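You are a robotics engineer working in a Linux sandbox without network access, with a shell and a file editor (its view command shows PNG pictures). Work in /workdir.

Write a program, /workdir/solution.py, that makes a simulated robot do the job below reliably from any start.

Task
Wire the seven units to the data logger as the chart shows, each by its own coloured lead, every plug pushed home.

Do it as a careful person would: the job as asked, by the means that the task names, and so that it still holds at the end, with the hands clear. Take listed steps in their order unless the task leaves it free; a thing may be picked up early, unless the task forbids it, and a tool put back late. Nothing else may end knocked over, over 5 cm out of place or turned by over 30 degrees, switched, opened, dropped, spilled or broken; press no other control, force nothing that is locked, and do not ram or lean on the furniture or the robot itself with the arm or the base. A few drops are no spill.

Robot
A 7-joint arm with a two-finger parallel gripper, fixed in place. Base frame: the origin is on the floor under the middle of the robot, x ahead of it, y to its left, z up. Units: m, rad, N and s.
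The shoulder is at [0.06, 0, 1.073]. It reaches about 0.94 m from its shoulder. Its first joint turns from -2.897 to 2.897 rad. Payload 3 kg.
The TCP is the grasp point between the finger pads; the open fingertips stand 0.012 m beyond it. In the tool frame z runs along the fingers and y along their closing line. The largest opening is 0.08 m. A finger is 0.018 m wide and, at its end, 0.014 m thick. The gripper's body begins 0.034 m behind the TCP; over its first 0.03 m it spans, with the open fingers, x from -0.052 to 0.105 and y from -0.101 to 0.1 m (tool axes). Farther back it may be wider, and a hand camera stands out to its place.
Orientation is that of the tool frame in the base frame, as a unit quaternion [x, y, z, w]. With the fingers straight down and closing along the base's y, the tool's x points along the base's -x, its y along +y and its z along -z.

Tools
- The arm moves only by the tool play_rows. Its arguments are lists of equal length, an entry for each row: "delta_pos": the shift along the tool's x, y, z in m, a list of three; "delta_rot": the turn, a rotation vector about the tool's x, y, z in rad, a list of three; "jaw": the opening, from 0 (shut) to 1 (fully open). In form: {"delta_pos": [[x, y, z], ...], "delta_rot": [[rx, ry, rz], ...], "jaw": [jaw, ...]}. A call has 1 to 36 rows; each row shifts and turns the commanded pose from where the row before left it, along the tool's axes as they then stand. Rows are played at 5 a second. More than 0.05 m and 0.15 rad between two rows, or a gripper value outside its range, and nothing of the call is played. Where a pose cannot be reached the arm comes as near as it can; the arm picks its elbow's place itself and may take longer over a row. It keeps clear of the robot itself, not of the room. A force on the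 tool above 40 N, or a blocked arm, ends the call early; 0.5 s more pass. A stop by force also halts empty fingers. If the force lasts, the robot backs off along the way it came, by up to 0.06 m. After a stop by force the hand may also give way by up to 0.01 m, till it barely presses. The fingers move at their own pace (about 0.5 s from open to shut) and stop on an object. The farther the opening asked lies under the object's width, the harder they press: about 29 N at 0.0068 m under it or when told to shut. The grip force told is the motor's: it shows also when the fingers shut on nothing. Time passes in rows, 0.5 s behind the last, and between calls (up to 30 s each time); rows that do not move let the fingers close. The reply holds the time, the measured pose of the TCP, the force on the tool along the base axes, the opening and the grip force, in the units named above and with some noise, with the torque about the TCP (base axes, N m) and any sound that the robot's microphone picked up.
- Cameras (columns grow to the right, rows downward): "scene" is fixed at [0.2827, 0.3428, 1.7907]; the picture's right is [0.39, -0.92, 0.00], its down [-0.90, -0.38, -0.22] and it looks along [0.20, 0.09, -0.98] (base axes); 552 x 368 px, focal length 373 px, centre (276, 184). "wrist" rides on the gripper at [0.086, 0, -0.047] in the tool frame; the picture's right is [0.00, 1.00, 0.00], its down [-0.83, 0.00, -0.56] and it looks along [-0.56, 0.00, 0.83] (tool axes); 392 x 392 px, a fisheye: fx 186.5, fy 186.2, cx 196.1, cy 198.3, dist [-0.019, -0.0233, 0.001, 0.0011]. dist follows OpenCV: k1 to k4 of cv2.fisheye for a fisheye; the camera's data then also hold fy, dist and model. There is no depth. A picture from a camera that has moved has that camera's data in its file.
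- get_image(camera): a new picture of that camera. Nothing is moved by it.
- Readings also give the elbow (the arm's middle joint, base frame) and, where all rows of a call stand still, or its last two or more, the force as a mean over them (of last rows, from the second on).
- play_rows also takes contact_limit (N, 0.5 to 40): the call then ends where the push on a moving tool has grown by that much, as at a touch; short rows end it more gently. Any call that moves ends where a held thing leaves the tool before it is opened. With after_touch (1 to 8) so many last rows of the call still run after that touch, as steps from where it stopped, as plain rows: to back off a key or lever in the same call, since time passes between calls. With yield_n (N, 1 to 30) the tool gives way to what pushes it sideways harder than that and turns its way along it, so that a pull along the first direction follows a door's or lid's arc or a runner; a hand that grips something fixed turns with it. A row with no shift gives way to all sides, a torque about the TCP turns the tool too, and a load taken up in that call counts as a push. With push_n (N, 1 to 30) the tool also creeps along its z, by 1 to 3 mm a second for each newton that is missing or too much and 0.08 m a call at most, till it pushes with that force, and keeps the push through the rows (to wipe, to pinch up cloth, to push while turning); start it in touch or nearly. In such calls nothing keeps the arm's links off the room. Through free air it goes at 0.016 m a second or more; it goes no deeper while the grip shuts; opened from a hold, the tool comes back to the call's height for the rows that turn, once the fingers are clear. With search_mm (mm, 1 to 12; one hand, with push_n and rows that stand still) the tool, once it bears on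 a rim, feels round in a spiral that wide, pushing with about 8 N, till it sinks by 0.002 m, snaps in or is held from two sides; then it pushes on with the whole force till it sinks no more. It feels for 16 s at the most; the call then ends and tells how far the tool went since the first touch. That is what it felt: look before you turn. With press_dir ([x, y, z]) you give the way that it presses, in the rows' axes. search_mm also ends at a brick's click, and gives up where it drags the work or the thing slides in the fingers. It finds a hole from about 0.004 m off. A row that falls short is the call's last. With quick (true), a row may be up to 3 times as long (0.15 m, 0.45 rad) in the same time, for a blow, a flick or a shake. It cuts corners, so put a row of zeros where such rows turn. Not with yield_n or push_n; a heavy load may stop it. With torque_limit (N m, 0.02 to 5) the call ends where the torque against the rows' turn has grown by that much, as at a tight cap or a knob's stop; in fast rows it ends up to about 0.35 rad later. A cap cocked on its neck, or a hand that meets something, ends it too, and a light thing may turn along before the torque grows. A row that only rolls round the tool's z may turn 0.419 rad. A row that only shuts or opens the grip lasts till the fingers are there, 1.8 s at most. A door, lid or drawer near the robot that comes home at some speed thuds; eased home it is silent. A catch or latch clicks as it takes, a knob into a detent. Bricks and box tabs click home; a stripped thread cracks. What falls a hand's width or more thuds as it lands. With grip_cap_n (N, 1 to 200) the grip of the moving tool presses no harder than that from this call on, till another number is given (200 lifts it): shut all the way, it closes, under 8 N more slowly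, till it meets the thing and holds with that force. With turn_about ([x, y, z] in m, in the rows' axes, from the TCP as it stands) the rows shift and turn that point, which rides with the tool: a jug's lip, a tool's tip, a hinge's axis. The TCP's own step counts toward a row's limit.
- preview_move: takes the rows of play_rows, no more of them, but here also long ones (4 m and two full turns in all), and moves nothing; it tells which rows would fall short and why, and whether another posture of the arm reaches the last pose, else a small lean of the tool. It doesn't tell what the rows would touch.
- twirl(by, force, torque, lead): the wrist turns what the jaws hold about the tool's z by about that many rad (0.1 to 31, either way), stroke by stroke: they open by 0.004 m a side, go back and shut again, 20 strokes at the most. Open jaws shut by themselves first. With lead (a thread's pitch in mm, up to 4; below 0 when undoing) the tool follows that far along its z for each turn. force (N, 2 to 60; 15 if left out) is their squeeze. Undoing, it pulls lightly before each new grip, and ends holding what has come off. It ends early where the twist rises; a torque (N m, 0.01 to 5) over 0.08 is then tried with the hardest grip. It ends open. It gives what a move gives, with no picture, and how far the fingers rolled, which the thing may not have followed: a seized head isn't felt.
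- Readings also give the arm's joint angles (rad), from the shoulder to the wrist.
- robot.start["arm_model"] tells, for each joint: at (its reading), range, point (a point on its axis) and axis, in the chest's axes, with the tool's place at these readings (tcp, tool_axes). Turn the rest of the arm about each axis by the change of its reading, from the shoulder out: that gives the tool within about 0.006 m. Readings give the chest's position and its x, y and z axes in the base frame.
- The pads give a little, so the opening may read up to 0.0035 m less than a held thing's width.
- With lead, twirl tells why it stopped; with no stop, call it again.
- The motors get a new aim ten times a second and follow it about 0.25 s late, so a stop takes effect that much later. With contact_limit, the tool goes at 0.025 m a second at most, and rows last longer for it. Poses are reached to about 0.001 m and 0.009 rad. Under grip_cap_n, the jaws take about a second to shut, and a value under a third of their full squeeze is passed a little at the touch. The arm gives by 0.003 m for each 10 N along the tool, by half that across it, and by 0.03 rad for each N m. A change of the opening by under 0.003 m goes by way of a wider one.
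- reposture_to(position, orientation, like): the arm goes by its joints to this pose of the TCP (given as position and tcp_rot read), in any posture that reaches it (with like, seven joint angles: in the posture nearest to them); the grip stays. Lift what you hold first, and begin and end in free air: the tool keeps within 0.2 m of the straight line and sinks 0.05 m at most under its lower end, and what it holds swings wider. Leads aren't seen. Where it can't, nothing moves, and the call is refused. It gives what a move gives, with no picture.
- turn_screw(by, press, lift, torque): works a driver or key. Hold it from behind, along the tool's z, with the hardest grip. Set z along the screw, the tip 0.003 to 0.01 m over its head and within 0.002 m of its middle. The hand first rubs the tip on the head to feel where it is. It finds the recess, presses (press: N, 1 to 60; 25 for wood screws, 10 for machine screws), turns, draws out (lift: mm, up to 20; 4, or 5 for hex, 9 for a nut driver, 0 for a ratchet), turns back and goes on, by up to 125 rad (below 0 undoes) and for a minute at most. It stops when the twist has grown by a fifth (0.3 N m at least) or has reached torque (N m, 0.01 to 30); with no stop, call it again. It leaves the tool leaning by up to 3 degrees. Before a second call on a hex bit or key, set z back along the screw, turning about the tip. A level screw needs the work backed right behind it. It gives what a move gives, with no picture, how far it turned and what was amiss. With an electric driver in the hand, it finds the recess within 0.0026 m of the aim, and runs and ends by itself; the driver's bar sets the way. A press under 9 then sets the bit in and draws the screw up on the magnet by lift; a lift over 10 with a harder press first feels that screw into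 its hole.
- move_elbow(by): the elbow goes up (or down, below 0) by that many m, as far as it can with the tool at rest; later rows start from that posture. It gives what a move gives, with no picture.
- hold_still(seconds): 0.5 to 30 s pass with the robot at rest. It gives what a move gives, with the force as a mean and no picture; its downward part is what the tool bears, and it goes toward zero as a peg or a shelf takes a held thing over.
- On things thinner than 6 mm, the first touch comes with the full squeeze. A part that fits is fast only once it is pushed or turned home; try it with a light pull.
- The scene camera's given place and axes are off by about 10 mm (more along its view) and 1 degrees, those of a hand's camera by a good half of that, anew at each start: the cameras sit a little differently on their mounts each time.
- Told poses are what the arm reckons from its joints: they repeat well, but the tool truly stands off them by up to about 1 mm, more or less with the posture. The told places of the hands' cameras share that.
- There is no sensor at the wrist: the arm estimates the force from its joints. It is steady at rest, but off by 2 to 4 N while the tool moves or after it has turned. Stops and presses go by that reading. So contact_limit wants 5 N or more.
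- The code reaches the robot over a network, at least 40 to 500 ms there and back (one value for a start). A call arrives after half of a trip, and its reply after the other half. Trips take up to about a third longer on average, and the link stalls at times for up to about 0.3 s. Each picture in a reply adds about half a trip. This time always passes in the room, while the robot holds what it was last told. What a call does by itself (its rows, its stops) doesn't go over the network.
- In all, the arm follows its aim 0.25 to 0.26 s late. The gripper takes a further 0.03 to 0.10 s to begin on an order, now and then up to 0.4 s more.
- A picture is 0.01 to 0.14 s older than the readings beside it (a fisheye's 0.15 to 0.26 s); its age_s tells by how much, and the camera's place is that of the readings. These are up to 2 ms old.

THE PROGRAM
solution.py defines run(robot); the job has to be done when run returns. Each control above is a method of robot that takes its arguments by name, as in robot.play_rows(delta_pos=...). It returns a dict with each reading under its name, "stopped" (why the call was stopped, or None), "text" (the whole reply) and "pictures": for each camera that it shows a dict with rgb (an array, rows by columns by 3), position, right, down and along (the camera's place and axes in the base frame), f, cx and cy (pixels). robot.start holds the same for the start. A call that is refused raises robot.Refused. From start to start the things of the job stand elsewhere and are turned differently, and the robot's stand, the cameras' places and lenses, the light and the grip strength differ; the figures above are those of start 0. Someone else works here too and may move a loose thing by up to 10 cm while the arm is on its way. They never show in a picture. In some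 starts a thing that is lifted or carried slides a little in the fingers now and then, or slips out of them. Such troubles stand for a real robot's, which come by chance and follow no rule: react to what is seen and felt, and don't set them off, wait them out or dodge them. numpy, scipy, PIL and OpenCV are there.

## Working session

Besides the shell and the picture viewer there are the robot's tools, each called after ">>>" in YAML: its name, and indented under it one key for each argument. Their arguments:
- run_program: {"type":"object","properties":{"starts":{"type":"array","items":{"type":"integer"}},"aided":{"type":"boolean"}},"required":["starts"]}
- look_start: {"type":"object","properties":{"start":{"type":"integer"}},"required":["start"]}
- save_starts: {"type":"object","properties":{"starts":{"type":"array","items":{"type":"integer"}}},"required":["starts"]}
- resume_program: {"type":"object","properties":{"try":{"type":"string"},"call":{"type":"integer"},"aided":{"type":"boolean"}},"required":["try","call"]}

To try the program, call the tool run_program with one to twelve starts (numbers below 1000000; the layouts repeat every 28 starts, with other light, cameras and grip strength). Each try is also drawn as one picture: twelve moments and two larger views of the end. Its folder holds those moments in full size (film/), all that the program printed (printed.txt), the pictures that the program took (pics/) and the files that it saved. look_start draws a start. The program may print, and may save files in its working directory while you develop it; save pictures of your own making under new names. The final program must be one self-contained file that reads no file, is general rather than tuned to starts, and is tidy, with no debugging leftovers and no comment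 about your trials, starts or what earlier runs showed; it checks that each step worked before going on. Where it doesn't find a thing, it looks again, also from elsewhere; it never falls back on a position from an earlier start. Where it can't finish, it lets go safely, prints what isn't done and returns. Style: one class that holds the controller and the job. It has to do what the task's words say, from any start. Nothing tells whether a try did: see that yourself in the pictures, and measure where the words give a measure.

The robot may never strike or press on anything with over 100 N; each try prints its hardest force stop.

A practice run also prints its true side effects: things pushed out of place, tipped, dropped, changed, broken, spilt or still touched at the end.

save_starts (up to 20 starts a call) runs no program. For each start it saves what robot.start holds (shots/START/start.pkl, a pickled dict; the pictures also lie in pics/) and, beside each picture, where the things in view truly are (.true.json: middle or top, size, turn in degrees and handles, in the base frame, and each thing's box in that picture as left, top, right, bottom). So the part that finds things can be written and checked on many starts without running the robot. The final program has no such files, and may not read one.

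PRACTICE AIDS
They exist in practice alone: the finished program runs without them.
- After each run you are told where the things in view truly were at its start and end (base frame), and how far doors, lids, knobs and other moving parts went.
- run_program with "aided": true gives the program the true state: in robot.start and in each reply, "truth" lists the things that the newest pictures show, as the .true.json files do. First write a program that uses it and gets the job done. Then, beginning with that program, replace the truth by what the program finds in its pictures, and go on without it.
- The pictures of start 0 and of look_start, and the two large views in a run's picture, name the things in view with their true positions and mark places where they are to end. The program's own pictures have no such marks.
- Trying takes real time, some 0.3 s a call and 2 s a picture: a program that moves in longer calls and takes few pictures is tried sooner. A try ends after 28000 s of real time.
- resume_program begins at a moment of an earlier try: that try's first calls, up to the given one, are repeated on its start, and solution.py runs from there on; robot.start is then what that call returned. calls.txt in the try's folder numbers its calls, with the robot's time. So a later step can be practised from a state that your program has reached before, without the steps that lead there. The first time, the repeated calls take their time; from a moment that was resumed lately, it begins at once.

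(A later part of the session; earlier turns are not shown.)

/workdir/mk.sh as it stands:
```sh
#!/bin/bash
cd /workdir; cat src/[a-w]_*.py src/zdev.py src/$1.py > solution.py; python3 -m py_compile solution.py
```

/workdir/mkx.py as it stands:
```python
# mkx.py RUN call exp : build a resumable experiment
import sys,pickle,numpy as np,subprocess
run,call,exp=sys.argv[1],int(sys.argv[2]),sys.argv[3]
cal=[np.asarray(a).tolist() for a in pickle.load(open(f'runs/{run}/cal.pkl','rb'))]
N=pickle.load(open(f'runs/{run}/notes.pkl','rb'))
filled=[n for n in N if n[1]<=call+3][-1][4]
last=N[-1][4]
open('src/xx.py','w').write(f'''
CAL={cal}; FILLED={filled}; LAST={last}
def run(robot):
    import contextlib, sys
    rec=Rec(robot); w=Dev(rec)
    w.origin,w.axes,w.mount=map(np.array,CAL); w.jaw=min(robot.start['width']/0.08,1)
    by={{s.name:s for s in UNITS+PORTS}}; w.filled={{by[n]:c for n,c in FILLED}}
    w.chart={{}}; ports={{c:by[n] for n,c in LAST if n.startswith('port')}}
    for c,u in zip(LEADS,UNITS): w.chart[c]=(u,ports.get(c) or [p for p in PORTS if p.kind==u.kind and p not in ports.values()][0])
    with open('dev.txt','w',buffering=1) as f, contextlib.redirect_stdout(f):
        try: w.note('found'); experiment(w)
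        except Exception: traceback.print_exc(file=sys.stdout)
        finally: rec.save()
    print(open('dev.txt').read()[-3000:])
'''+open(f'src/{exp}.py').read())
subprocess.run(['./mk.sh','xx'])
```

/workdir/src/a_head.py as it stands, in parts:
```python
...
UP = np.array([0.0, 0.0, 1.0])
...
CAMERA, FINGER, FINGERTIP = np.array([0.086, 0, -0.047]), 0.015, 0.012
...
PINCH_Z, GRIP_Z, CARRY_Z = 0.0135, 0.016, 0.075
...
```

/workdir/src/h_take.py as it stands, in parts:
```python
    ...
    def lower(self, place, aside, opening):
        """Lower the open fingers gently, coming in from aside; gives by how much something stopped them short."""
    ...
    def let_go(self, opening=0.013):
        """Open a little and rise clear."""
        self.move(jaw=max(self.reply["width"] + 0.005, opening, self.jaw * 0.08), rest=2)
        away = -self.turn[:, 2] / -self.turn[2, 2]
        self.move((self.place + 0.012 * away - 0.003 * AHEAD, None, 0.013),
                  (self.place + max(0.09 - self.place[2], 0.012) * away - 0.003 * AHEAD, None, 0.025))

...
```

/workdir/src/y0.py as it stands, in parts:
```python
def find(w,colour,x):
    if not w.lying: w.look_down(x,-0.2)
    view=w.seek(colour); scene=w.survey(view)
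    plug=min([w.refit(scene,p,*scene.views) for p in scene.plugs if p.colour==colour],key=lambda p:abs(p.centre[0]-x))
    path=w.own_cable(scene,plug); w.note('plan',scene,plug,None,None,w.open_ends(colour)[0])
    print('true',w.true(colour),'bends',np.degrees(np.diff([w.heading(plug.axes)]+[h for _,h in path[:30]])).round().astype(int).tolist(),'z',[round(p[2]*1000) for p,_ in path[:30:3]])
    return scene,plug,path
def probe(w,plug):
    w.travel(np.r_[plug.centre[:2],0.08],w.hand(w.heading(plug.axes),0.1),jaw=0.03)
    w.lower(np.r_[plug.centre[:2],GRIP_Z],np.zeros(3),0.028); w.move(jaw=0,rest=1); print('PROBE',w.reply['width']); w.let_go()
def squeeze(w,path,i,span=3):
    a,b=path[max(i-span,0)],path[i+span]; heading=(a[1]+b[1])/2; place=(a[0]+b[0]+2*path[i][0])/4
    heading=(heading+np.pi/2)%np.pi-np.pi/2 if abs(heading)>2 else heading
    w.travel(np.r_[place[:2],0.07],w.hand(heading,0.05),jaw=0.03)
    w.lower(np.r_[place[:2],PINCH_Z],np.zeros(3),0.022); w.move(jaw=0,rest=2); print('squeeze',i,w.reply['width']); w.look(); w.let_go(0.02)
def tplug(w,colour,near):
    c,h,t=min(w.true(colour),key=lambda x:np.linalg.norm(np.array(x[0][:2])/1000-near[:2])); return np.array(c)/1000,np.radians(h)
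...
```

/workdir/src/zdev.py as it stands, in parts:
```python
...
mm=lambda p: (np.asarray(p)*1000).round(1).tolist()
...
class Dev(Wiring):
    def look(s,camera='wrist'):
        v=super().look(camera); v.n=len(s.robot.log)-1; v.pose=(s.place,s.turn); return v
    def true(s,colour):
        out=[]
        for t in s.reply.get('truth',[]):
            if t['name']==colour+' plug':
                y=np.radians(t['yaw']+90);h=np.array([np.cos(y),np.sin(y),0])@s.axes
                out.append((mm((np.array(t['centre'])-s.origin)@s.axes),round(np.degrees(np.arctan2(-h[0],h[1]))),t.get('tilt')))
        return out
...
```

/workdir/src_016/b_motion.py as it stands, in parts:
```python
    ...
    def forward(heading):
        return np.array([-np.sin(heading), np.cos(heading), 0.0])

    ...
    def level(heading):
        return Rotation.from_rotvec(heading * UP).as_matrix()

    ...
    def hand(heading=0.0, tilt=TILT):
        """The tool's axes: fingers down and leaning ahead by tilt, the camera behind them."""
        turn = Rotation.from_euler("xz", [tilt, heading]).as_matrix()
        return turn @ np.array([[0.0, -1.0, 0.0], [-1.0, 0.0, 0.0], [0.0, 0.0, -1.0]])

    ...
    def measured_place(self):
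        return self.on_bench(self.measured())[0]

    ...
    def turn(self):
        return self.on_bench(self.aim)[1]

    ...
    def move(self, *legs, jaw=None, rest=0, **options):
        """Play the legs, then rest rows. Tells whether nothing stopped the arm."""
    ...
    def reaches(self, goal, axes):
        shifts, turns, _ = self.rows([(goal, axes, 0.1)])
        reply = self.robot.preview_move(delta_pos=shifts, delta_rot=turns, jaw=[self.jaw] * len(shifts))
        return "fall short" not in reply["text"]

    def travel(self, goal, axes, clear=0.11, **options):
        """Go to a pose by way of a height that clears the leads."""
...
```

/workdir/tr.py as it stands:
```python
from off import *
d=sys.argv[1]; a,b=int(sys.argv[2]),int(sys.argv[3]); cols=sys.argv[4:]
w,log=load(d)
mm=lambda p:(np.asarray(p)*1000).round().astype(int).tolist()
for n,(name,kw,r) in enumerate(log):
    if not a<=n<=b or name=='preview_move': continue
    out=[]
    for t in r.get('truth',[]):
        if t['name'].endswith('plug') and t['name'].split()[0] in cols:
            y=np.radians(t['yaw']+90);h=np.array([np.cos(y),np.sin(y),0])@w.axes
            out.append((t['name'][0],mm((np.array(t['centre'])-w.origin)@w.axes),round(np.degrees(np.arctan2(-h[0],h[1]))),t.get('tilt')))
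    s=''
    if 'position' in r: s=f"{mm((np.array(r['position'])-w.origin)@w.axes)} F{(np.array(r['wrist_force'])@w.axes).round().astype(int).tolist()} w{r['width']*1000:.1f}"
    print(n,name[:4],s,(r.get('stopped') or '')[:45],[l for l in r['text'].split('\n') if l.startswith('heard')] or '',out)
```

>>> resume_program:
  try: "018_start40"
  call: 583
  aided: true

```text
start 40: the program ran to its end; ended at 917 s after 91 calls; force stops 1, the hardest at 40 N; side effects: none; picture: runs/020_start40/film.png
truly, at the start (base frame, m): red lead middle [0.41, 0.437, 0.743]; red plug middle [0.455, 0.568, 0.746], turned -29.0 degrees; red plug middle [0.497, 0.544, 0.746], turned -29.0 degrees; green lead middle [0.357, 0.507, 0.743]; green plug middle [0.353, 0.642, 0.746], turned -8.0 degrees; green plug middle [0.401, 0.635, 0.746], turned -8.0 degrees; yellow lead middle [0.512, 0.281, 0.743]; yellow plug middle [0.586, 0.397, 0.746], turned -43.0 degrees; yellow plug middle [0.621, 0.364, 0.746], turned -43.0 degrees; blue lead middle [0.478, 0.368, 0.743]; blue plug middle [0.521, 0.498, 0.747], turned -28.0 degrees; blue plug middle [0.563, 0.476, 0.747], turned -28.0 degrees; white lead middle [0.579, 0.172, 0.743]; white plug middle [0.715, 0.166, 0.746], turned -79.0 degrees; white plug middle [0.707, 0.213, 0.746], turned -78.0 degrees; purple lead middle [0.583, 0.226, 0.744]
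truly, at the end (base frame, m): red lead middle [0.442, 0.502, 0.763]; red plug middle [0.391, 0.695, 0.78], turned -44.0 degrees; red plug middle [0.629, 0.457, 0.78], turned -45.0 degrees; green lead middle [0.441, 0.472, 0.756]; green plug middle [0.442, 0.64, 0.78], turned -44.0 degrees; green plug middle [0.6, 0.482, 0.78], turned -45.0 degrees; yellow lead middle [0.501, 0.421, 0.76]; yellow plug middle [0.497, 0.589, 0.78], turned -45.0 degrees; yellow plug middle [0.683, 0.403, 0.78], turned -45.0 degrees; blue lead middle [0.461, 0.45, 0.76]; blue plug middle [0.298, 0.528, 0.751], turned 22.0 degrees; blue plug middle [0.655, 0.43, 0.78], turned -45.0 degrees; white lead middle [0.677, 0.222, 0.759]; white plug middle [0.814, 0.269, 0.78], turned -45.0 degrees; white plug middle [0.735, 0.348, 0.78], turned -45.0 degrees; purple lead middle [0.703, 0.21, 0.759]
frame [0.6901 0.4109 0.7399] mount [2.5, -5.7, -0.9, -5.7, -3.2, -3.8]
sweep 1 0.012 [(2, np.float64(10.1), -2), (8, np.float64(10.1), 0), (14, np.float64(10.1), -3), (19, np.float64(10.1), -1), (22, np.float64(10.1), 3), (25, np.float64(10.1), 2), (28, np.float64(10.1), 5), (30, np.float64(8.1), 2), (34, np.float64(9.1), 0)] dh -12 z 24.6 W 0.0
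   after [-346.7, -195.0, 11.1]
sweep -1 0.012 [(3, np.float64(10.1), 1), (8, np.float64(11.1), 0), (13, np.float64(11.1), 1), (17, np.float64(10.1), 3), (20, np.float64(9.1), 4), (23, np.float64(8.1), 5), (29, np.float64(8.1), 4), (32, np.float64(8.1), 4), (37, np.float64(8.1), 2)] dh -99 z 26.9 W 0.0
   after [-354.5, -219.7, 11.1]
sweep 1 0.0105 [(4, np.float64(11.1), 0), (8, np.float64(11.1), 0), (14, np.float64(11.1), 1), (19, np.float64(10.1), 0), (23, np.float64(10.1), 0), (29, np.float64(11.1), 2), (32, np.float64(10.1), 5), (35, np.float64(9.1), 6), (38, np.float64(9.1), 6)] dh -12 z 24.8 W 0.0
   after [-348.8, -184.4, 11.1]
sweep -1 0.0105 [(2, np.float64(10.1), -1), (6, np.float64(10.1), -1), (12, np.float64(10.1), -1), (19, np.float64(10.1), -2), (25, np.float64(10.1), 0), (28, np.float64(10.1), -1), (32, np.float64(9.1), 1), (34, np.float64(8.1), 3), (38, np.float64(8.1), 4)] dh -88 z 26.8 W 0.0
   after [-359.4, -206.3, 11.1]
sweep 1 0.0135 [(0, np.float64(11.1), 0), (3, np.float64(10.1), 3), (6, np.float64(9.1), 4), (11, np.float64(9.1), 0), (17, np.float64(10.1), -1), (20, np.float64(10.1), 2), (25, np.float64(10.1), 0), (30, np.float64(10.1), -2), (33, np.float64(9.1), 0)] dh -12 z 25.7 W 0.0
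   after [-354.5, -185.8, 11.1]
sweep -1 0.0135 [(0, np.float64(10.1), 1), (3, np.float64(10.1), 3), (6, np.float64(8.1), 2), (9, np.float64(8.1), 2), (14, np.float64(8.1), 1), (16, np.float64(8.1), 2), (18, np.float64(8.1), 2), (20, np.float64(8.1), 2), (22, np.float64(8.1), 3)] dh 8 z 27.1 W 0.0
   [90] t=915.8 stop: stopped in row 1: the force on the tool passed its limit at 40 N (the readings a [-2.0, 2.4, 3.0]
   after [-360.1, -194.3, 11.1]
```

```bash
cd /workdir && cat >> src/y0.py <<'E'
def fold(w,colour,path,i,t0=-0.4,t1=1.0,high=0.09,back=True):
    place,heading=path[i]; heading=(heading+np.pi)%(2*np.pi)-np.pi; z=max(place[2]-0.006,0)+PINCH_Z+0.002
    w.travel(np.r_[place[:2],0.08],w.hand(heading,t0),jaw=0.03)
    off=w.turn[:,2]*0.007
    w.lower(np.r_[(place-off)[:2],z],np.zeros(3),0.016); w.move(jaw=0,rest=1); print('pinch',i,mm(place),w.reply['width'])
    up=np.r_[w.place[:2],high]
    w.move((up,None,0.012),rest=1); print('  up',w.true(colour)[:2])
    w.move((up,w.hand(heading,t1),0.012),rest=2); print('  tilted',w.true(colour),np.degrees(np.arccos(-w.turn[2,2])).round()); w.look()
    if back: w.move((up-0.02*UP,w.hand(heading,0.5),0.012),rest=1); print('  back',w.true(colour))
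    w.move(jaw=0.05,rest=3); w.move((up+0.04*UP,w.hand(heading,0.1),0.02)); print('  after',w.true(colour))
E
cat src/y0.py > src/y1.py; cat >> src/y1.py <<'E'
def experiment(w):
    scene,plug,path=find(w,'blue',-0.33)
    h=np.array([h for _,h in path[:25]]); bend=np.abs(h[6:]-h[:-6]); i=int(bend.argmax())+3
    squeeze(w,path,i)
    scene,plug,path=find(w,'blue',-0.33)
    fold(w,'blue',path,10)
    scene,plug,path=find(w,'blue',-0.33); probe(w,plug)
E
python3 mkx.py 018_start40 583 y1
```

```text
(no output)
```

>>> resume_program:
  try: "018_start40"
  call: 583
  aided: true

```text
start 40: the program ran to its end; ended at 867 s after 56 calls; force stops 0; side effects: none; picture: runs/021_start40/film.png
truly, at the start (base frame, m): red lead middle [0.41, 0.437, 0.743]; red plug middle [0.455, 0.568, 0.746], turned -29.0 degrees; red plug middle [0.497, 0.544, 0.746], turned -29.0 degrees; green lead middle [0.357, 0.507, 0.743]; green plug middle [0.353, 0.642, 0.746], turned -8.0 degrees; green plug middle [0.401, 0.635, 0.746], turned -8.0 degrees; yellow lead middle [0.512, 0.281, 0.743]; yellow plug middle [0.586, 0.397, 0.746], turned -43.0 degrees; yellow plug middle [0.621, 0.364, 0.746], turned -43.0 degrees; blue lead middle [0.478, 0.368, 0.743]; blue plug middle [0.521, 0.498, 0.747], turned -28.0 degrees; blue plug middle [0.563, 0.476, 0.747], turned -28.0 degrees; white lead middle [0.579, 0.172, 0.743]; white plug middle [0.715, 0.166, 0.746], turned -79.0 degrees; white plug middle [0.707, 0.213, 0.746], turned -78.0 degrees; purple lead middle [0.583, 0.226, 0.744]
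truly, at the end (base frame, m): red lead middle [0.442, 0.503, 0.764]; red plug middle [0.391, 0.695, 0.78], turned -44.0 degrees; red plug middle [0.629, 0.457, 0.78], turned -45.0 degrees; green lead middle [0.441, 0.473, 0.757]; green plug middle [0.442, 0.64, 0.78], turned -44.0 degrees; green plug middle [0.6, 0.482, 0.78], turned -45.0 degrees; yellow lead middle [0.501, 0.42, 0.76]; yellow plug middle [0.497, 0.589, 0.78], turned -45.0 degrees; yellow plug middle [0.683, 0.403, 0.78], turned -45.0 degrees; blue lead middle [0.462, 0.446, 0.763]; blue plug middle [0.284, 0.481, 0.749], turned 67.0 degrees; blue plug middle [0.656, 0.43, 0.78], turned -45.0 degrees; white lead middle [0.677, 0.222, 0.759]; white plug middle [0.814, 0.269, 0.78], turned -45.0 degrees; white plug middle [0.735, 0.348, 0.78], turned -45.0 degrees; purple lead middle [0.703, 0.21, 0.759]
frame [0.6901 0.4109 0.7399] mount [2.5, -5.7, -0.9, -5.7, -3.2, -3.8]
[12] t=801 blue->CAMERA at [-342.3, -220.3] 76 m0.97 grip None hold None
true [([-344.6, -218.3, 10.1], 76, 90), ([-37.6, -10.5, 40.1], 0, 90)] bends [6, 6, 11, 14, 29, 26, 6, 0, 3, -3, 0, -3, -3, 0, -3, -3, -3, 0, -3, -3, 0, 0, -3, -6, -3, -3, -6, -6, -6, -17] z [11, 11, 15, 18, 21, 23, 24, 27, 30, 33]
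squeeze 3 0.0024
[29] t=821 blue->CAMERA at [-341.3, -241.6] 118 m0.91 grip None hold None
true [([-342.5, -241.7, 10.1], 118, 90), ([-37.6, -10.5, 40.1], 0, 90)] bends [3, 3, 9, 9, 9, 6, 6, 3, 3, 0, 0, -3, 0, -3, -3, 0, -3, -3, -3, 0, -3, 0, -3, 0, -6, -3, -6, -9, -11, -3] z [11, 11, 15, 20, 24, 27, 29, 32, 36, 38]
pinch 10 [-299.1, -193.7, 21.3] 0.0027
  up [([-330.4, -218.3, 30.1], 149, 35), ([-37.6, -10.5, 40.1], 0, 90)]
  tilted [([-338.2, -241.7, 74.1], 108, 43), ([-37.6, -10.5, 40.1], 0, 90)] 57.0
  back [([-331.9, -238.1, 31.1], 119, 31), ([-37.6, -10.5, 40.1], 0, 90)]
  after [([-336.8, -237.4, 9.1], 112, 90), ([-37.6, -10.5, 40.1], 0, 90)]
[49] t=854 blue->CAMERA at [-335.4, -238.3] 112 m0.91 grip None hold None
true [([-336.8, -237.4, 9.1], 112, 90), ([-37.6, -10.5, 40.1], 0, 90)] bends [3, 6, 6, 11, 11, 11, 6, 6, 3, 3, 0, -3, -3, -3, -3, -3, -3, -3, 0, 0, -3, -3, -3, -3, -3, -6, -3, -3, -26, 0] z [10, 11, 17, 23, 28, 31, 34, 36, 38, 39]
PROBE 0.0134
```

```bash
cd /workdir && cat >> src/y0.py <<'E'
def relay(w,colour,path,i,side,yaw=1.5,unyaw=0.0):
    place,heading=path[i]; heading=(heading+np.pi)%(2*np.pi)-np.pi; z=max(place[2]-0.008,0)+PINCH_Z; b=0.028+0.004*i
    w.travel(np.r_[place[:2],0.08],w.hand(heading,0.2),jaw=0.03)
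    w.lower(np.r_[place[:2],z],np.zeros(3),0.016); w.move(jaw=0,rest=1); print('pinch',i,mm(place),w.reply['width'])
    T=lambda: [x for x in w.true(colour) if x[0][1]<-20]
    up=np.r_[w.place[:2],b+0.04]; h2=heading+side*yaw
    w.move((up,w.hand(heading,-0.5),0.012),rest=1); print('  up',T())
    w.move((up,w.hand(h2,-0.5),0.012),rest=1); print('  yawed',T())
    back=-w.forward(heading)
    for f,zz,t in ((0.15,b+0.02,-0.5),(0.4,b,-0.4),(0.65,0.7*b,-0.25),(0.85,0.035,0),(0.9,0.02,0)):
        w.move((np.r_[(up+back*f*b)[:2],zz],w.hand(h2,t),0.008),rest=1); print('   lay',T())
    if unyaw: w.move((w.place,w.hand(h2-side*unyaw,0),0.008),rest=1); print('   unyaw',T())
    w.let_go(0.04); print('  after',T())
E
cat src/y0.py > src/y1.py; cat >> src/y1.py <<'E'
def experiment(w):
    scene,plug,path=find(w,'blue',-0.33)
    h=np.array([h for _,h in path[:25]]); bend=np.abs(h[6:]-h[:-6]); i=int(bend.argmax())+3
    squeeze(w,path,i)
    for side in (-1,1):
        scene,plug,path=find(w,'blue',-0.33)
        relay(w,'blue',path,9,side,1.4 if side<0 else 1.0)
    scene,plug,path=find(w,'blue',-0.33); probe(w,plug)
E
python3 mkx.py 018_start40 583 y1
```

```text
(no output)
```

>>> resume_program:
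  try: "018_start40"
  call: 583
  aided: true

```text
start 40: the program ran to its end; ended at 909 s after 89 calls; force stops 0; side effects: none; picture: runs/022_start40/film.png
truly, at the start (base frame, m): red lead middle [0.41, 0.437, 0.743]; red plug middle [0.455, 0.568, 0.746], turned -29.0 degrees; red plug middle [0.497, 0.544, 0.746], turned -29.0 degrees; green lead middle [0.357, 0.507, 0.743]; green plug middle [0.353, 0.642, 0.746], turned -8.0 degrees; green plug middle [0.401, 0.635, 0.746], turned -8.0 degrees; yellow lead middle [0.512, 0.281, 0.743]; yellow plug middle [0.586, 0.397, 0.746], turned -43.0 degrees; yellow plug middle [0.621, 0.364, 0.746], turned -43.0 degrees; blue lead middle [0.478, 0.368, 0.743]; blue plug middle [0.521, 0.498, 0.747], turned -28.0 degrees; blue plug middle [0.563, 0.476, 0.747], turned -28.0 degrees; white lead middle [0.579, 0.172, 0.743]; white plug middle [0.715, 0.166, 0.746], turned -79.0 degrees; white plug middle [0.707, 0.213, 0.746], turned -78.0 degrees; purple lead middle [0.583, 0.226, 0.744]
truly, at the end (base frame, m): red lead middle [0.441, 0.505, 0.761]; red plug middle [0.391, 0.695, 0.78], turned -44.0 degrees; red plug middle [0.629, 0.457, 0.78], turned -45.0 degrees; green lead middle [0.438, 0.476, 0.755]; green plug middle [0.442, 0.64, 0.78], turned -44.0 degrees; green plug middle [0.6, 0.482, 0.78], turned -45.0 degrees; yellow lead middle [0.507, 0.414, 0.758]; yellow plug middle [0.497, 0.589, 0.78], turned -44.0 degrees; yellow plug middle [0.683, 0.403, 0.78], turned -45.0 degrees; blue lead middle [0.503, 0.441, 0.761]; blue plug middle [0.456, 0.602, 0.756], turned 18.0 degrees; blue plug middle [0.656, 0.43, 0.78], turned -45.0 degrees; white lead middle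 [0.677, 0.222, 0.759]; white plug middle [0.814, 0.269, 0.78], turned -45.0 degrees; white plug middle [0.735, 0.348, 0.78], turned -45.0 degrees; purple lead middle [0.703, 0.21, 0.759]
frame [0.6901 0.4109 0.7399] mount [2.5, -5.7, -0.9, -5.7, -3.2, -3.8]
[12] t=801 blue->CAMERA at [-342.4, -220.4] 76 m0.96 grip None hold None
true [([-344.6, -218.3, 10.1], 76, 90), ([-37.6, -10.5, 40.1], 0, 90)] bends [6, 9, 6, 14, 29, 29, 6, 0, 3, -3, 0, 0, -3, -3, -3, -3, -3, 0, -3, -3, 0, -3, 0, -3, -6, -3, -6, -6, -9, -9] z [11, 12, 15, 18, 20, 23, 25, 27, 30, 32]
squeeze 3 0.0026
[29] t=821 blue->CAMERA at [-340.8, -242.2] 118 m0.89 grip None hold None
true [([-342.5, -241.7, 9.1], 117, 90), ([-37.6, -10.5, 40.1], 0, 90)] bends [0, 6, 9, 9, 9, 6, 6, 6, 0, 0, 0, -3, 0, -3, -3, 0, -3, -3, -3, 0, 0, -3, -3, -3, -3, -3, -6, -3, -17, -3] z [10, 10, 15, 20, 25, 28, 31, 34, 37, 39]
pinch 9 [-299.5, -198.6, 20.4] 0.0029
  up [([-331.1, -200.7, 45.1], -162, 44)]
  yawed [([-336.1, -177.3, 52.1], -162, 57)]
   lay [([-335.4, -171.0, 33.1], -155, 57)]
   lay [([-335.4, -152.6, 17.1], -162, 63)]
   lay [([-337.5, -129.2, 12.1], -159, 80)]
   lay [([-335.4, -111.6, 9.1], 132, 83)]
   lay [([-335.4, -107.3, 11.1], -50, 103)]
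  after [([-336.1, -102.4, 10.1], 39, 90)]
[55] t=860 blue->CAMERA at [-334.6, -105.3] 37 m0.86 grip None hold None
true [([-336.1, -102.4, 10.1], 39, 90), ([-37.6, -10.5, 40.1], 0, 90)] bends [6, 6, 9, 9, 9, 9, 6, 6, 0, 3, 0, 0, -3, -3, -6, -3, 0, -3, 0, 0, 0, 0, 0, 0, 0, 0, -3, -3, -6, -3] z [10, 10, 13, 16, 20, 20, 19, 18, 17, 17]
pinch 9 [-283.7, -134.5, 16.2] 0.0027
  up [([-309.9, -120.1, 42.1], 138, 29)]
  yawed [([-304.2, -134.2, 39.1], 156, 23)]
   lay [([-304.3, -135.6, 24.1], 175, 37)]
   lay [([-301.4, -139.9, 18.1], -173, 60)]
   lay [([-292.9, -146.9, 12.1], -131, 76)]
   lay [([-283.7, -151.9, 13.1], -138, 84)]
   lay [([-280.9, -150.5, 15.1], 26, 105)]
  after [([-280.9, -125.0, 63.1], 105, 38)]
[81] t=896 blue->CAMERA at [-300.0, -30.4] 42 m0.71 grip None hold None
true [([-300.7, -30.3, 16.1], 60, 64), ([-37.6, -10.5, 40.1], 0, 90)] bends [-20, 11, 17, 14, 11, 9, 3, 3, 3, 0, -3, -6, -6, -6, -6, -6, 0, -3, 0, -3, 0, 3, 0, 0, -6, -3, -6, -6, -9, -3] z [29, 35, 38, 41, 43, 41, 36, 32, 29, 26]
PROBE 0.0
```

```bash
cd /workdir && cat >> src/y0.py <<'E'
def roll(w,colour,near,side,far,b=0.036):
    c,h=tplug(w,colour,near); e=side*w.level(h)[:,0]; p=np.r_[(c-b*w.forward(h)-e*(0.001+far/4))[:2],FINGERTIP]
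    T=lambda: [x for x in w.true(colour) if x[0][1]<-20]
    w.travel(p+0.03*UP,w.hand(h if abs(h)<2 else h-np.pi*np.sign(h),0),jaw=0); w.move((p+0.003*UP,None,0.005),rest=1); print('press',side,far,T(),mm(w.measured_place()[2]),w.reply['wrist_force'][2])
    for k in range(1,int(round(far/0.004))+1):
        w.move((p+0.003*UP+e*0.004*k,None,0.001),rest=1); print('    ',T(),w.reply['wrist_force'][2])
    w.move((w.place+0.01*UP,None,0.002),(w.place+0.05*UP,None,0.02)); print('  after',T()); return tplug(w,colour,near)[0]
E
cat src/y0.py > src/y1.py; cat >> src/y1.py <<'E'
def experiment(w):
    scene,plug,path=find(w,'blue',-0.33)
    h=np.array([h for _,h in path[:25]]); bend=np.abs(h[6:]-h[:-6]); i=int(bend.argmax())+3
    squeeze(w,path,i); q=plug.centre
    for side,far in ((1,0.008),(-1,0.008),(1,0.02),(1,0.02),(-1,0.02),(-1,0.02),(-1,0.02)):
        q=roll(w,'blue',q,side,far)
    scene,plug,path=find(w,'blue',-0.33); probe(w,plug)
E
sed -i 's/\[-3000:\]/[-5000:]/' mkx.py; python3 mkx.py 018_start40 583 y1
```

```text
(no output)
```

>>> resume_program:
  try: "018_start40"
  call: 583
  aided: true

```text
start 40: the program ran to its end; ended at 936 s after 86 calls; force stops 0; side effects: none; picture: runs/023_start40/film.png
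truly, at the start (base frame, m): red lead middle [0.41, 0.437, 0.743]; red plug middle [0.455, 0.568, 0.746], turned -29.0 degrees; red plug middle [0.497, 0.544, 0.746], turned -29.0 degrees; green lead middle [0.357, 0.507, 0.743]; green plug middle [0.353, 0.642, 0.746], turned -8.0 degrees; green plug middle [0.401, 0.635, 0.746], turned -8.0 degrees; yellow lead middle [0.512, 0.281, 0.743]; yellow plug middle [0.586, 0.397, 0.746], turned -43.0 degrees; yellow plug middle [0.621, 0.364, 0.746], turned -43.0 degrees; blue lead middle [0.478, 0.368, 0.743]; blue plug middle [0.521, 0.498, 0.747], turned -28.0 degrees; blue plug middle [0.563, 0.476, 0.747], turned -28.0 degrees; white lead middle [0.579, 0.172, 0.743]; white plug middle [0.715, 0.166, 0.746], turned -79.0 degrees; white plug middle [0.707, 0.213, 0.746], turned -78.0 degrees; purple lead middle [0.583, 0.226, 0.744]
truly, at the end (base frame, m): red lead middle [0.442, 0.502, 0.764]; red plug middle [0.391, 0.695, 0.78], turned -44.0 degrees; red plug middle [0.629, 0.457, 0.78], turned -45.0 degrees; green lead middle [0.442, 0.472, 0.757]; green plug middle [0.442, 0.64, 0.78], turned -44.0 degrees; green plug middle [0.6, 0.482, 0.78], turned -45.0 degrees; yellow lead middle [0.501, 0.421, 0.76]; yellow plug middle [0.497, 0.589, 0.78], turned -45.0 degrees; yellow plug middle [0.683, 0.403, 0.78], turned -45.0 degrees; blue lead middle [0.459, 0.446, 0.762]; blue plug middle [0.273, 0.494, 0.75], turned 65.0 degrees; blue plug middle [0.655, 0.43, 0.78], turned -45.0 degrees; white lead middle [0.677, 0.222, 0.759]; white plug middle [0.814, 0.269, 0.78], turned -45.0 degrees; white plug middle [0.735, 0.348, 0.78], turned -45.0 degrees; purple lead middle [0.703, 0.21, 0.759]
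ds [6, 9, 9, 11, 29, 29, 6, 3, 0, -3, 0, 0, -3, -3, -3, -3, -3, 0, -3, -3, 0, 0, -3, -3, -3, -6, -6, -6, -6, -17] z [12, 12, 15, 18, 21, 23, 25, 27, 30, 32]
squeeze 3 0.0024
press 1 0.008 [([-341.1, -240.2, 13.1], 27, 111)] 16.7 6.3
     [([-341.8, -236.7, 13.1], 26, 112)] 4.9
     [([-343.2, -233.9, 13.1], 28, 112)] 4.5
  after [([-348.1, -230.3, 10.1], 112, 90)]
press -1 0.008 [([-345.3, -230.3, 13.1], 28, 112)] 16.6 7.4
     [([-343.2, -233.9, 13.1], 28, 112)] 6.2
     [([-342.5, -237.4, 13.1], 27, 111)] 4.0
  after [([-346.0, -233.9, 10.1], 112, 90)]
press 1 0.02 [([-344.6, -233.9, 13.1], 26, 111)] 16.4 5.9
     [([-346.0, -231.1, 13.1], 27, 112)] 5.2
     [([-346.7, -227.5, 13.1], 27, 112)] 4.9
     [([-349.5, -221.9, 13.1], 26, 112)] 5.2
     [([-350.9, -219.0, 13.1], 25, 112)] 5.5
     [([-351.7, -215.5, 13.1], 26, 113)] 7.0
  after [([-356.6, -210.5, 10.1], 105, 90)]
press 1 0.02 [([-353.8, -210.5, 13.1], 18, 113)] 16.4 5.1
     [([-354.5, -208.4, 13.1], 21, 113)] 6.3
     [([-355.9, -202.8, 13.1], 17, 113)] 5.1
     [([-356.6, -199.2, 13.1], 18, 113)] 6.3
     [([-358.0, -196.4, 13.1], 21, 113)] 4.9
     [([-358.7, -194.3, 13.1], 23, 113)] 5.0
  after [([-363.7, -186.5, 10.1], 95, 90)]
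press -1 0.02 [([-361.5, -187.2, 13.1], 8, 112)] 16.2 6.0
     [([-361.5, -188.6, 13.1], 5, 112)] 4.5
     [([-361.5, -191.5, 13.1], 4, 112)] 5.3
     [([-360.8, -196.4, 13.1], 3, 112)] 3.1
     [([-359.4, -200.6, 13.1], 6, 113)] 6.0
     [([-358.7, -205.6, 13.1], 6, 113)] 6.9
  after [([-361.5, -204.2, 10.1], 96, 90)]
press -1 0.02 [([-359.4, -206.3, 14.1], 12, 116)] 16.0 4.5
     [([-358.7, -207.0, 14.1], 5, 116)] 2.5
     [([-358.7, -209.8, 14.1], 0, 117)] 3.7
     [([-358.7, -212.7, 14.1], -1, 117)] 4.1
     [([-358.7, -215.5, 14.1], -2, 117)] 5.8
     [([-358.0, -220.4, 14.1], -1, 117)] 4.7
  after [([-360.1, -222.6, 10.1], 103, 90)]
press -1 0.02 [([-358.0, -221.9, 13.1], 14, 113)] 16.2 5.0
     [([-355.9, -225.4, 13.1], 16, 112)] 4.3
     [([-355.2, -228.9, 13.1], 14, 112)] 4.7
     [([-353.8, -234.6, 13.1], 16, 112)] 5.3
     [([-353.1, -236.7, 13.1], 14, 112)] 5.5
     [([-352.4, -240.2, 13.1], 14, 112)] 5.1
  after [([-353.8, -238.8, 10.1], 108, 90)]
[79] t=922 blue->CAMERA at [-352.3, -239.1] 108 m0.95 grip None hold None
true [([-353.8, -238.8, 10.1], 108, 90), ([-38.3, -11.3, 40.1], 0, 90)] bends [3, 6, 9, 9, 9, 9, 6, 3, 3, 0, 0, 0, -3, 0, -3, -3, -3, 0, -3, 0, 0, -3, 0, -3, 0, -3, -6, -6, -6, -6] z [9, 11, 15, 18, 21, 23, 25, 27, 30, 33]
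PROBE 0.0134
```

```bash
cd /workdir && cat >> src/y0.py <<'E'
def rolled(w,colour,near,r,gap=0.024):
    c,h=tplug(w,colour,near); axes=Rotation.from_rotvec(r*w.forward(h)).as_matrix()@w.hand(h,0.15)
    tips=(gap/2+0.014)*abs(np.sin(r)); p=c-0.002*w.forward(h)+axes[:,2]*((c[2]-tips)/-axes[2,2]-FINGERTIP)
    w.travel(p-0.04*axes[:,2],axes,jaw=gap); w.move((p-0.008*axes[:,2],None,0.008)); w.move((p+0.004*axes[:,2],None,0.002),contact_limit=6)
    d=(w.measured_place()-p)@axes[:,2]; w.move((w.place-0.001*axes[:,2],None,0.002)); w.move(jaw=0,rest=1)
    print('rolled',r,'deeper',mm(d),'W',w.reply['width'],[x for x in w.true(colour) if x[0][1]<-20]); w.let_go(0.024)
def airturn(w,colour,near,r,gap=0.022,rows=1,high=0.13):
    T=lambda: [x for x in w.true(colour) if x[0][1]<-20]
    c,h=tplug(w,colour,near); p=np.r_[(c-0.003*w.forward(h))[:2],0.014]
    w.travel(p+0.05*UP,w.hand(h,0.05),jaw=0.03); w.lower(p,np.zeros(3),0.028); w.move(jaw=0,rest=1); w0=w.reply['width']
    up=np.r_[p[:2],high]; axes=Rotation.from_rotvec(r*w.forward(h)).as_matrix()@w.hand(h,0.05)
    w.move((up,None,0.015)); ok=w.reaches(up,axes)
    if ok:
        w.move((up,axes,0.02),rest=1); a=T(); w.look()
        z=[[0,0,0]]*(rows+2); w.reply=w.robot.play_rows(delta_pos=z,delta_rot=z,jaw=[gap/0.08]*rows+[0,0]); w.look()
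        print('air',r,'W',w0,'->',w.reply['width'],a,T())
    else: print('air',r,'not reached')
    w.move((up,w.hand(h,0.05),0.02),(p+0.012*UP,None,0.015)); w.let_go(0.03); return tplug(w,colour,near)[0]
E
cat src/y0.py > src/y1.py; cat >> src/y1.py <<'E'
def experiment(w):
    w.move(rest=1); q=np.array([-0.34,-0.22,0]); print([t for t in w.reply['truth'] if t['name']=='blue plug'])
    for r in (0.4,-0.4): rolled(w,'blue',q,r)
    for r in (1.6,-1.6,2.0,-2.0): q=airturn(w,'blue',q,r)
E
python3 mkx.py 018_start40 583 y1
```

```text
(no output)
```

>>> resume_program:
  try: "018_start40"
  call: 583
  aided: true

```text
start 40: the program ran to its end; ended at 900 s after 65 calls; force stops 1, the hardest at 40 N; side effects: none; picture: runs/024_start40/film.png
truly, at the start (base frame, m): red lead middle [0.41, 0.437, 0.743]; red plug middle [0.455, 0.568, 0.746], turned -29.0 degrees; red plug middle [0.497, 0.544, 0.746], turned -29.0 degrees; green lead middle [0.357, 0.507, 0.743]; green plug middle [0.353, 0.642, 0.746], turned -8.0 degrees; green plug middle [0.401, 0.635, 0.746], turned -8.0 degrees; yellow lead middle [0.512, 0.281, 0.743]; yellow plug middle [0.586, 0.397, 0.746], turned -43.0 degrees; yellow plug middle [0.621, 0.364, 0.746], turned -43.0 degrees; blue lead middle [0.478, 0.368, 0.743]; blue plug middle [0.521, 0.498, 0.747], turned -28.0 degrees; blue plug middle [0.563, 0.476, 0.747], turned -28.0 degrees; white lead middle [0.579, 0.172, 0.743]; white plug middle [0.715, 0.166, 0.746], turned -79.0 degrees; white plug middle [0.707, 0.213, 0.746], turned -78.0 degrees; purple lead middle [0.583, 0.226, 0.744]
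truly, at the end (base frame, m): red lead middle [0.441, 0.504, 0.761]; red plug middle [0.391, 0.695, 0.78], turned -44.0 degrees; red plug middle [0.629, 0.457, 0.78], turned -45.0 degrees; green lead middle [0.438, 0.476, 0.755]; green plug middle [0.442, 0.64, 0.78], turned -44.0 degrees; green plug middle [0.6, 0.482, 0.78], turned -45.0 degrees; yellow lead middle [0.507, 0.415, 0.759]; yellow plug middle [0.497, 0.589, 0.78], turned -45.0 degrees; yellow plug middle [0.683, 0.403, 0.78], turned -45.0 degrees; blue lead middle [0.478, 0.418, 0.755]; blue plug middle [0.358, 0.561, 0.748], turned 98.0 degrees; blue plug middle [0.656, 0.43, 0.78], turned -45.0 degrees; white lead middle [0.677, 0.222, 0.759]; white plug middle [0.814, 0.269, 0.78], turned -45.0 degrees; white plug middle [0.735, 0.348, 0.78], turned -45.0 degrees; purple lead middle [0.703, 0.21, 0.759]
frame [0.6901 0.4109 0.7399] mount [2.5, -5.7, -0.9, -5.7, -3.2, -3.8]
[{'name': 'blue plug', 'centre': [0.292, 0.5, 0.75], 'size': [0.016, 0.014, 0.051], 'yaw': 31.0, 'tilt': 90, 'foot_top_z': [0.74, 0.76]}, {'name': 'blue plug', 'centre': [0.656, 0.43, 0.78], 'size': [0.016, 0.014, 0.051], 'yaw': -45.0, 'tilt': 90, 'foot_top_z': [0.773, 0.787]}]
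rolled 0.4 deeper -1.7 W 0.0129 [([-343.9, -217.6, 10.1], 76, 90)]
rolled -0.4 deeper -2.0 W 0.0 [([-355.9, -178.7, 10.1], 53, 90)]
air 1.6 W 0.0134 -> 0.0133 [([-357.3, -183.0, 131.1], 52, 90)] [([-357.3, -181.6, 130.1], 57, 90)]
   [39] HEARD ['heard: thud']
air -1.6 W 0.0133 -> 0.0 [([-357.3, -171.7, 132.1], -112, 90)] [([-337.5, -120.7, 9.1], 140, 88)]
air 2.0 not reached
   [52] t=882.0 stop: stopped in row 8: the force on the tool passed its limit at 40 N (the readings a [1.1, -0.4, -1.3]
air -2.0 not reached
```

```bash
cd /workdir && cat >> src/y0.py <<'E'
def tall(w,colour):
    return [(mm((np.array(t['centre'])-w.origin)@w.axes),round((t['foot_top_z'][1]-t['foot_top_z'][0])*1000),t['tilt']) for t in w.reply['truth'] if t['name']==colour+' plug' and t['centre'][2]<0.775]
E
cat src/y0.py > src/y1.py; cat >> src/y1.py <<'E'
def experiment(w):
    w.move(rest=1); q=np.array([-0.33,-0.2,0]); print(tall(w,'blue'))
    for r in (-0.3,0.3,-0.42): rolled(w,'blue',q,r,0.023); print(tall(w,'blue'))
    for k in range(2):
        scene,plug,path=find(w,'blue',-0.33)
        h=np.array([h for _,h in path[:25]]); bend=np.abs(h[6:]-h[:-6]); i=int(bend.argmax())+3
        squeeze(w,path,i); print(tall(w,'blue'))
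    scene,plug,path=find(w,'blue',-0.33); probe(w,plug)
E
sed -i 's/print(.rolled.,r,.deeper.,mm(d),.W.,w.reply\[.width.\],/&tall(w,colour),/' src/y0.py src/y1.py; python3 mkx.py 018_start40 405 y1
```

```text
(no output)
```

>>> resume_program:
  try: "018_start40"
  call: 405
  aided: true

```text
start 40: the program ran to its end; ended at 672 s after 75 calls; force stops 0; side effects: none; picture: runs/025_start40/film.png
truly, at the start (base frame, m): red lead middle [0.41, 0.437, 0.743]; red plug middle [0.455, 0.568, 0.746], turned -29.0 degrees; red plug middle [0.497, 0.544, 0.746], turned -29.0 degrees; green lead middle [0.357, 0.507, 0.743]; green plug middle [0.353, 0.642, 0.746], turned -8.0 degrees; green plug middle [0.401, 0.635, 0.746], turned -8.0 degrees; yellow lead middle [0.512, 0.281, 0.743]; yellow plug middle [0.586, 0.397, 0.746], turned -43.0 degrees; yellow plug middle [0.621, 0.364, 0.746], turned -43.0 degrees; blue lead middle [0.478, 0.368, 0.743]; blue plug middle [0.521, 0.498, 0.747], turned -28.0 degrees; blue plug middle [0.563, 0.476, 0.747], turned -28.0 degrees; white lead middle [0.579, 0.172, 0.743]; white plug middle [0.715, 0.166, 0.746], turned -79.0 degrees; white plug middle [0.707, 0.213, 0.746], turned -78.0 degrees; purple lead middle [0.583, 0.226, 0.744]
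truly, at the end (base frame, m): red lead middle [0.443, 0.502, 0.763]; red plug middle [0.391, 0.695, 0.78], turned -44.0 degrees; red plug middle [0.629, 0.457, 0.78], turned -46.0 degrees; green lead middle [0.438, 0.476, 0.757]; green plug middle [0.442, 0.64, 0.78], turned -44.0 degrees; green plug middle [0.6, 0.482, 0.78], turned -45.0 degrees; yellow lead middle [0.498, 0.426, 0.761]; yellow plug middle [0.497, 0.589, 0.78], turned -45.0 degrees; yellow plug middle [0.683, 0.403, 0.78], turned -45.0 degrees; blue lead middle [0.437, 0.428, 0.746]; blue plug middle [0.292, 0.489, 0.749], turned 70.0 degrees; blue plug middle [0.545, 0.521, 0.747], turned -61.0 degrees; white lead middle [0.677, 0.222, 0.759]; white plug middle [0.814, 0.269, 0.78], turned -45.0 degrees; white plug middle [0.735, 0.348, 0.78], turned -45.0 degrees; purple lead middle [0.703, 0.21, 0.759]
frame [0.6901 0.4109 0.7399] mount [2.5, -5.7, -0.9, -5.7, -3.2, -3.8]
[([-329.0, -197.1, 10.1], 20, 90), ([-180.5, -24.6, 7.1], 14, 90)]
rolled -0.3 deeper -1.2 W 0.0152 [([-328.3, -196.4, 10.1], 19, 90), ([-180.5, -24.6, 7.1], 14, 90)] [([-328.3, -196.4, 10.1], 49, 90), ([-180.5, -24.6, 7.1], -16, 90)]
[([-329.0, -197.1, 10.1], 20, 90), ([-180.5, -24.6, 7.1], 14, 90)]
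rolled 0.3 deeper -1.8 W 0.0197 [([-329.7, -196.4, 10.1], 20, 90), ([-180.5, -24.6, 7.1], 14, 90)] [([-329.7, -196.4, 10.1], 50, 90), ([-180.5, -24.6, 7.1], -16, 90)]
[([-329.0, -197.1, 10.1], 20, 90), ([-180.5, -24.6, 7.1], 14, 90)]
rolled -0.42 deeper -1.9 W 0.0149 [([-329.0, -197.1, 10.1], 20, 90), ([-180.5, -24.6, 7.1], 14, 90)] [([-329.0, -197.1, 10.1], 50, 90), ([-180.5, -24.6, 7.1], -16, 90)]
[([-329.7, -196.4, 10.1], 20, 90), ([-180.5, -24.6, 7.1], 14, 90)]
[34] t=611 blue->CAMERA at [-328.6, -199.7] 53 m0.87 grip None hold None
true [([-329.7, -196.4, 10.1], 50, 90), ([-180.5, -24.6, 7.1], -16, 90)] bends [-3, 9, 6, 11, 29, 23, 9, 3, 3, 0, 0, -3, 0, 0, -3, -3, 0, -3, -3, 0, 0, 0, -3, 0, 0, -6, -3, -3, -9, -9] z [11, 10, 10, 12, 13, 14, 14, 13, 13, 11]
squeeze 3 0.0027
[([-341.0, -214.8, 9.1], 22, 80), ([-180.5, -24.6, 7.1], 14, 90)]
[51] t=634 blue->CAMERA at [-339.1, -216.2] 97 m0.94 grip None hold None
true [([-341.0, -214.8, 9.1], 97, 80), ([-180.5, -24.6, 7.1], -16, 90)] bends [0, 0, 6, 6, 9, 6, 6, 6, 0, 0, 0, 0, -3, -3, -3, 0, -3, -3, 0, 0, 0, -3, 0, -3, -3, -3, -3, -3, -6, -29] z [15, 17, 18, 18, 18, 17, 16, 15, 12, 11]
squeeze 4 0.0024
[([-337.5, -225.4, 9.1], 21, 82), ([-180.5, -24.6, 7.1], 14, 90)]
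[68] t=656 blue->CAMERA at [-336.3, -226.0] 116 m0.92 grip None hold None
true [([-337.5, -225.4, 9.1], 115, 82), ([-180.5, -24.6, 7.1], -16, 90)] bends [-3, 0, 3, 3, 6, 3, 3, 3, 3, -3, 0, 0, -3, 0, -6, 0, -3, -3, 0, 0, -3, 0, 0, -3, 0, -6, -3, -3, -9, -26] z [14, 15, 16, 17, 17, 17, 16, 15, 13, 11]
PROBE 0.0153
```

```bash
cd /workdir && python3 sq.py 018_start15 395 540 0.13; python3 tr.py runs/018_start15 424 460 white | grep -v get_ | cut -c1-200
```

```text
426 play [113, -75, 79] F[0, 0, 2] w60.1   [('w', [76, -14, 40], 0, 90), ('w', [112, -74, 6], 2, 90)]
428 play [153, -73, 74] F[1, 1, 1] w24.1   [('w', [76, -14, 40], 0, 90), ('w', [112, -74, 6], 2, 90)]
429 play [113, -74, 35] F[3, 2, 2] w23.8   [('w', [76, -14, 40], 0, 90), ('w', [90, -50, 6], 0, 90)]
430 play [113, -74, 19] F[2, 1, 1] w23.8   [('w', [76, -14, 40], 0, 90), ('w', [86, -48, 7], 4, 95)]
431 play [113, -75, 19] F[2, 1, 0] w0.0   [('w', [76, -14, 40], 0, 90), ('w', [93, -49, 7], 14, 96)]
432 play [113, -75, 19] F[2, 1, 0] w13.0   [('w', [76, -14, 40], 0, 90), ('w', [88, -48, 7], 11, 95)]
433 play [114, -95, 89] F[0, 0, -1] w13.0   [('w', [76, -14, 40], 0, 90), ('w', [82, -44, 6], 2, 90)]
435 play [111, -53, 133] F[-1, 0, 0] w79.9   [('w', [76, -14, 40], 0, 90), ('w', [82, -44, 6], 2, 90)]
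438 play [79, -52, 133] F[-2, 1, 0] w79.9   [('w', [76, -14, 40], 0, 90), ('w', [82, -44, 6], 2, 90)]
441 play [132, -100, 143] F[0, 1, 0] w79.9   [('w', [76, -14, 40], 0, 90), ('w', [82, -44, 6], 2, 90)]
444 play [32, -100, 144] F[0, 0, 0] w79.9   [('w', [76, -14, 40], 0, 90), ('w', [82, -44, 6], 2, 90)]
446 play [84, -74, 80] F[-1, 0, 0] w60.1   [('w', [76, -14, 40], 0, 90), ('w', [82, -44, 6], 2, 90)]
448 play [82, -74, 69] F[0, 2, 0] w11.5   [('w', [76, -14, 40], 0, 90), ('w', [82, -44, 6], 2, 90)]
449 play [82, -74, 30] F[0, 0, 1] w11.5   [('w', [76, -14, 40], 0, 90), ('w', [82, -44, 6], 2, 90)]
450 play [82, -73, 16] F[-2, 1, 4] w11.5   [('w', [76, -14, 38], 0, 95), ('w', [80, -43, 6], 0, 92)]
451 play [82, -73, 16] F[-1, 1, 4] w5.0   [('w', [76, -14, 38], 0, 95), ('w', [86, -44, 7], -10, 92)]
452 play [82, -74, 18] F[0, 0, 1] w5.0   [('w', [76, -14, 38], 0, 95), ('w', [87, -44, 9], -10, 92)]
453 play [161, -100, 32] F[-1, -1, -1] w5.0  ['heard: pop'] [('w', [147, -35, 19], 12, 68), ('w', [163, -70, 22], -7, 91)]
454 play [161, -107, 20] F[0, 0, 2] w5.0   [('w', [149, -42, 10], 11, 72), ('w', [164, -78, 11], -7, 91)]
455 play [161, -107, 20] F[0, -1, 2] w13.0   [('w', [150, -44, 9], 10, 79), ('w', [165, -77, 6], -8, 90)]
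456 play [161, -114, 90] F[1, 1, 0] w13.0   [('w', [150, -45, 9], 10, 79), ('w', [165, -77, 6], -8, 89)]
458 play [-374, 31, 141] F[0, 1, 0] w79.9   [('w', [150, -45, 9], 10, 79), ('w', [165, -77, 6], -8, 89)]
```

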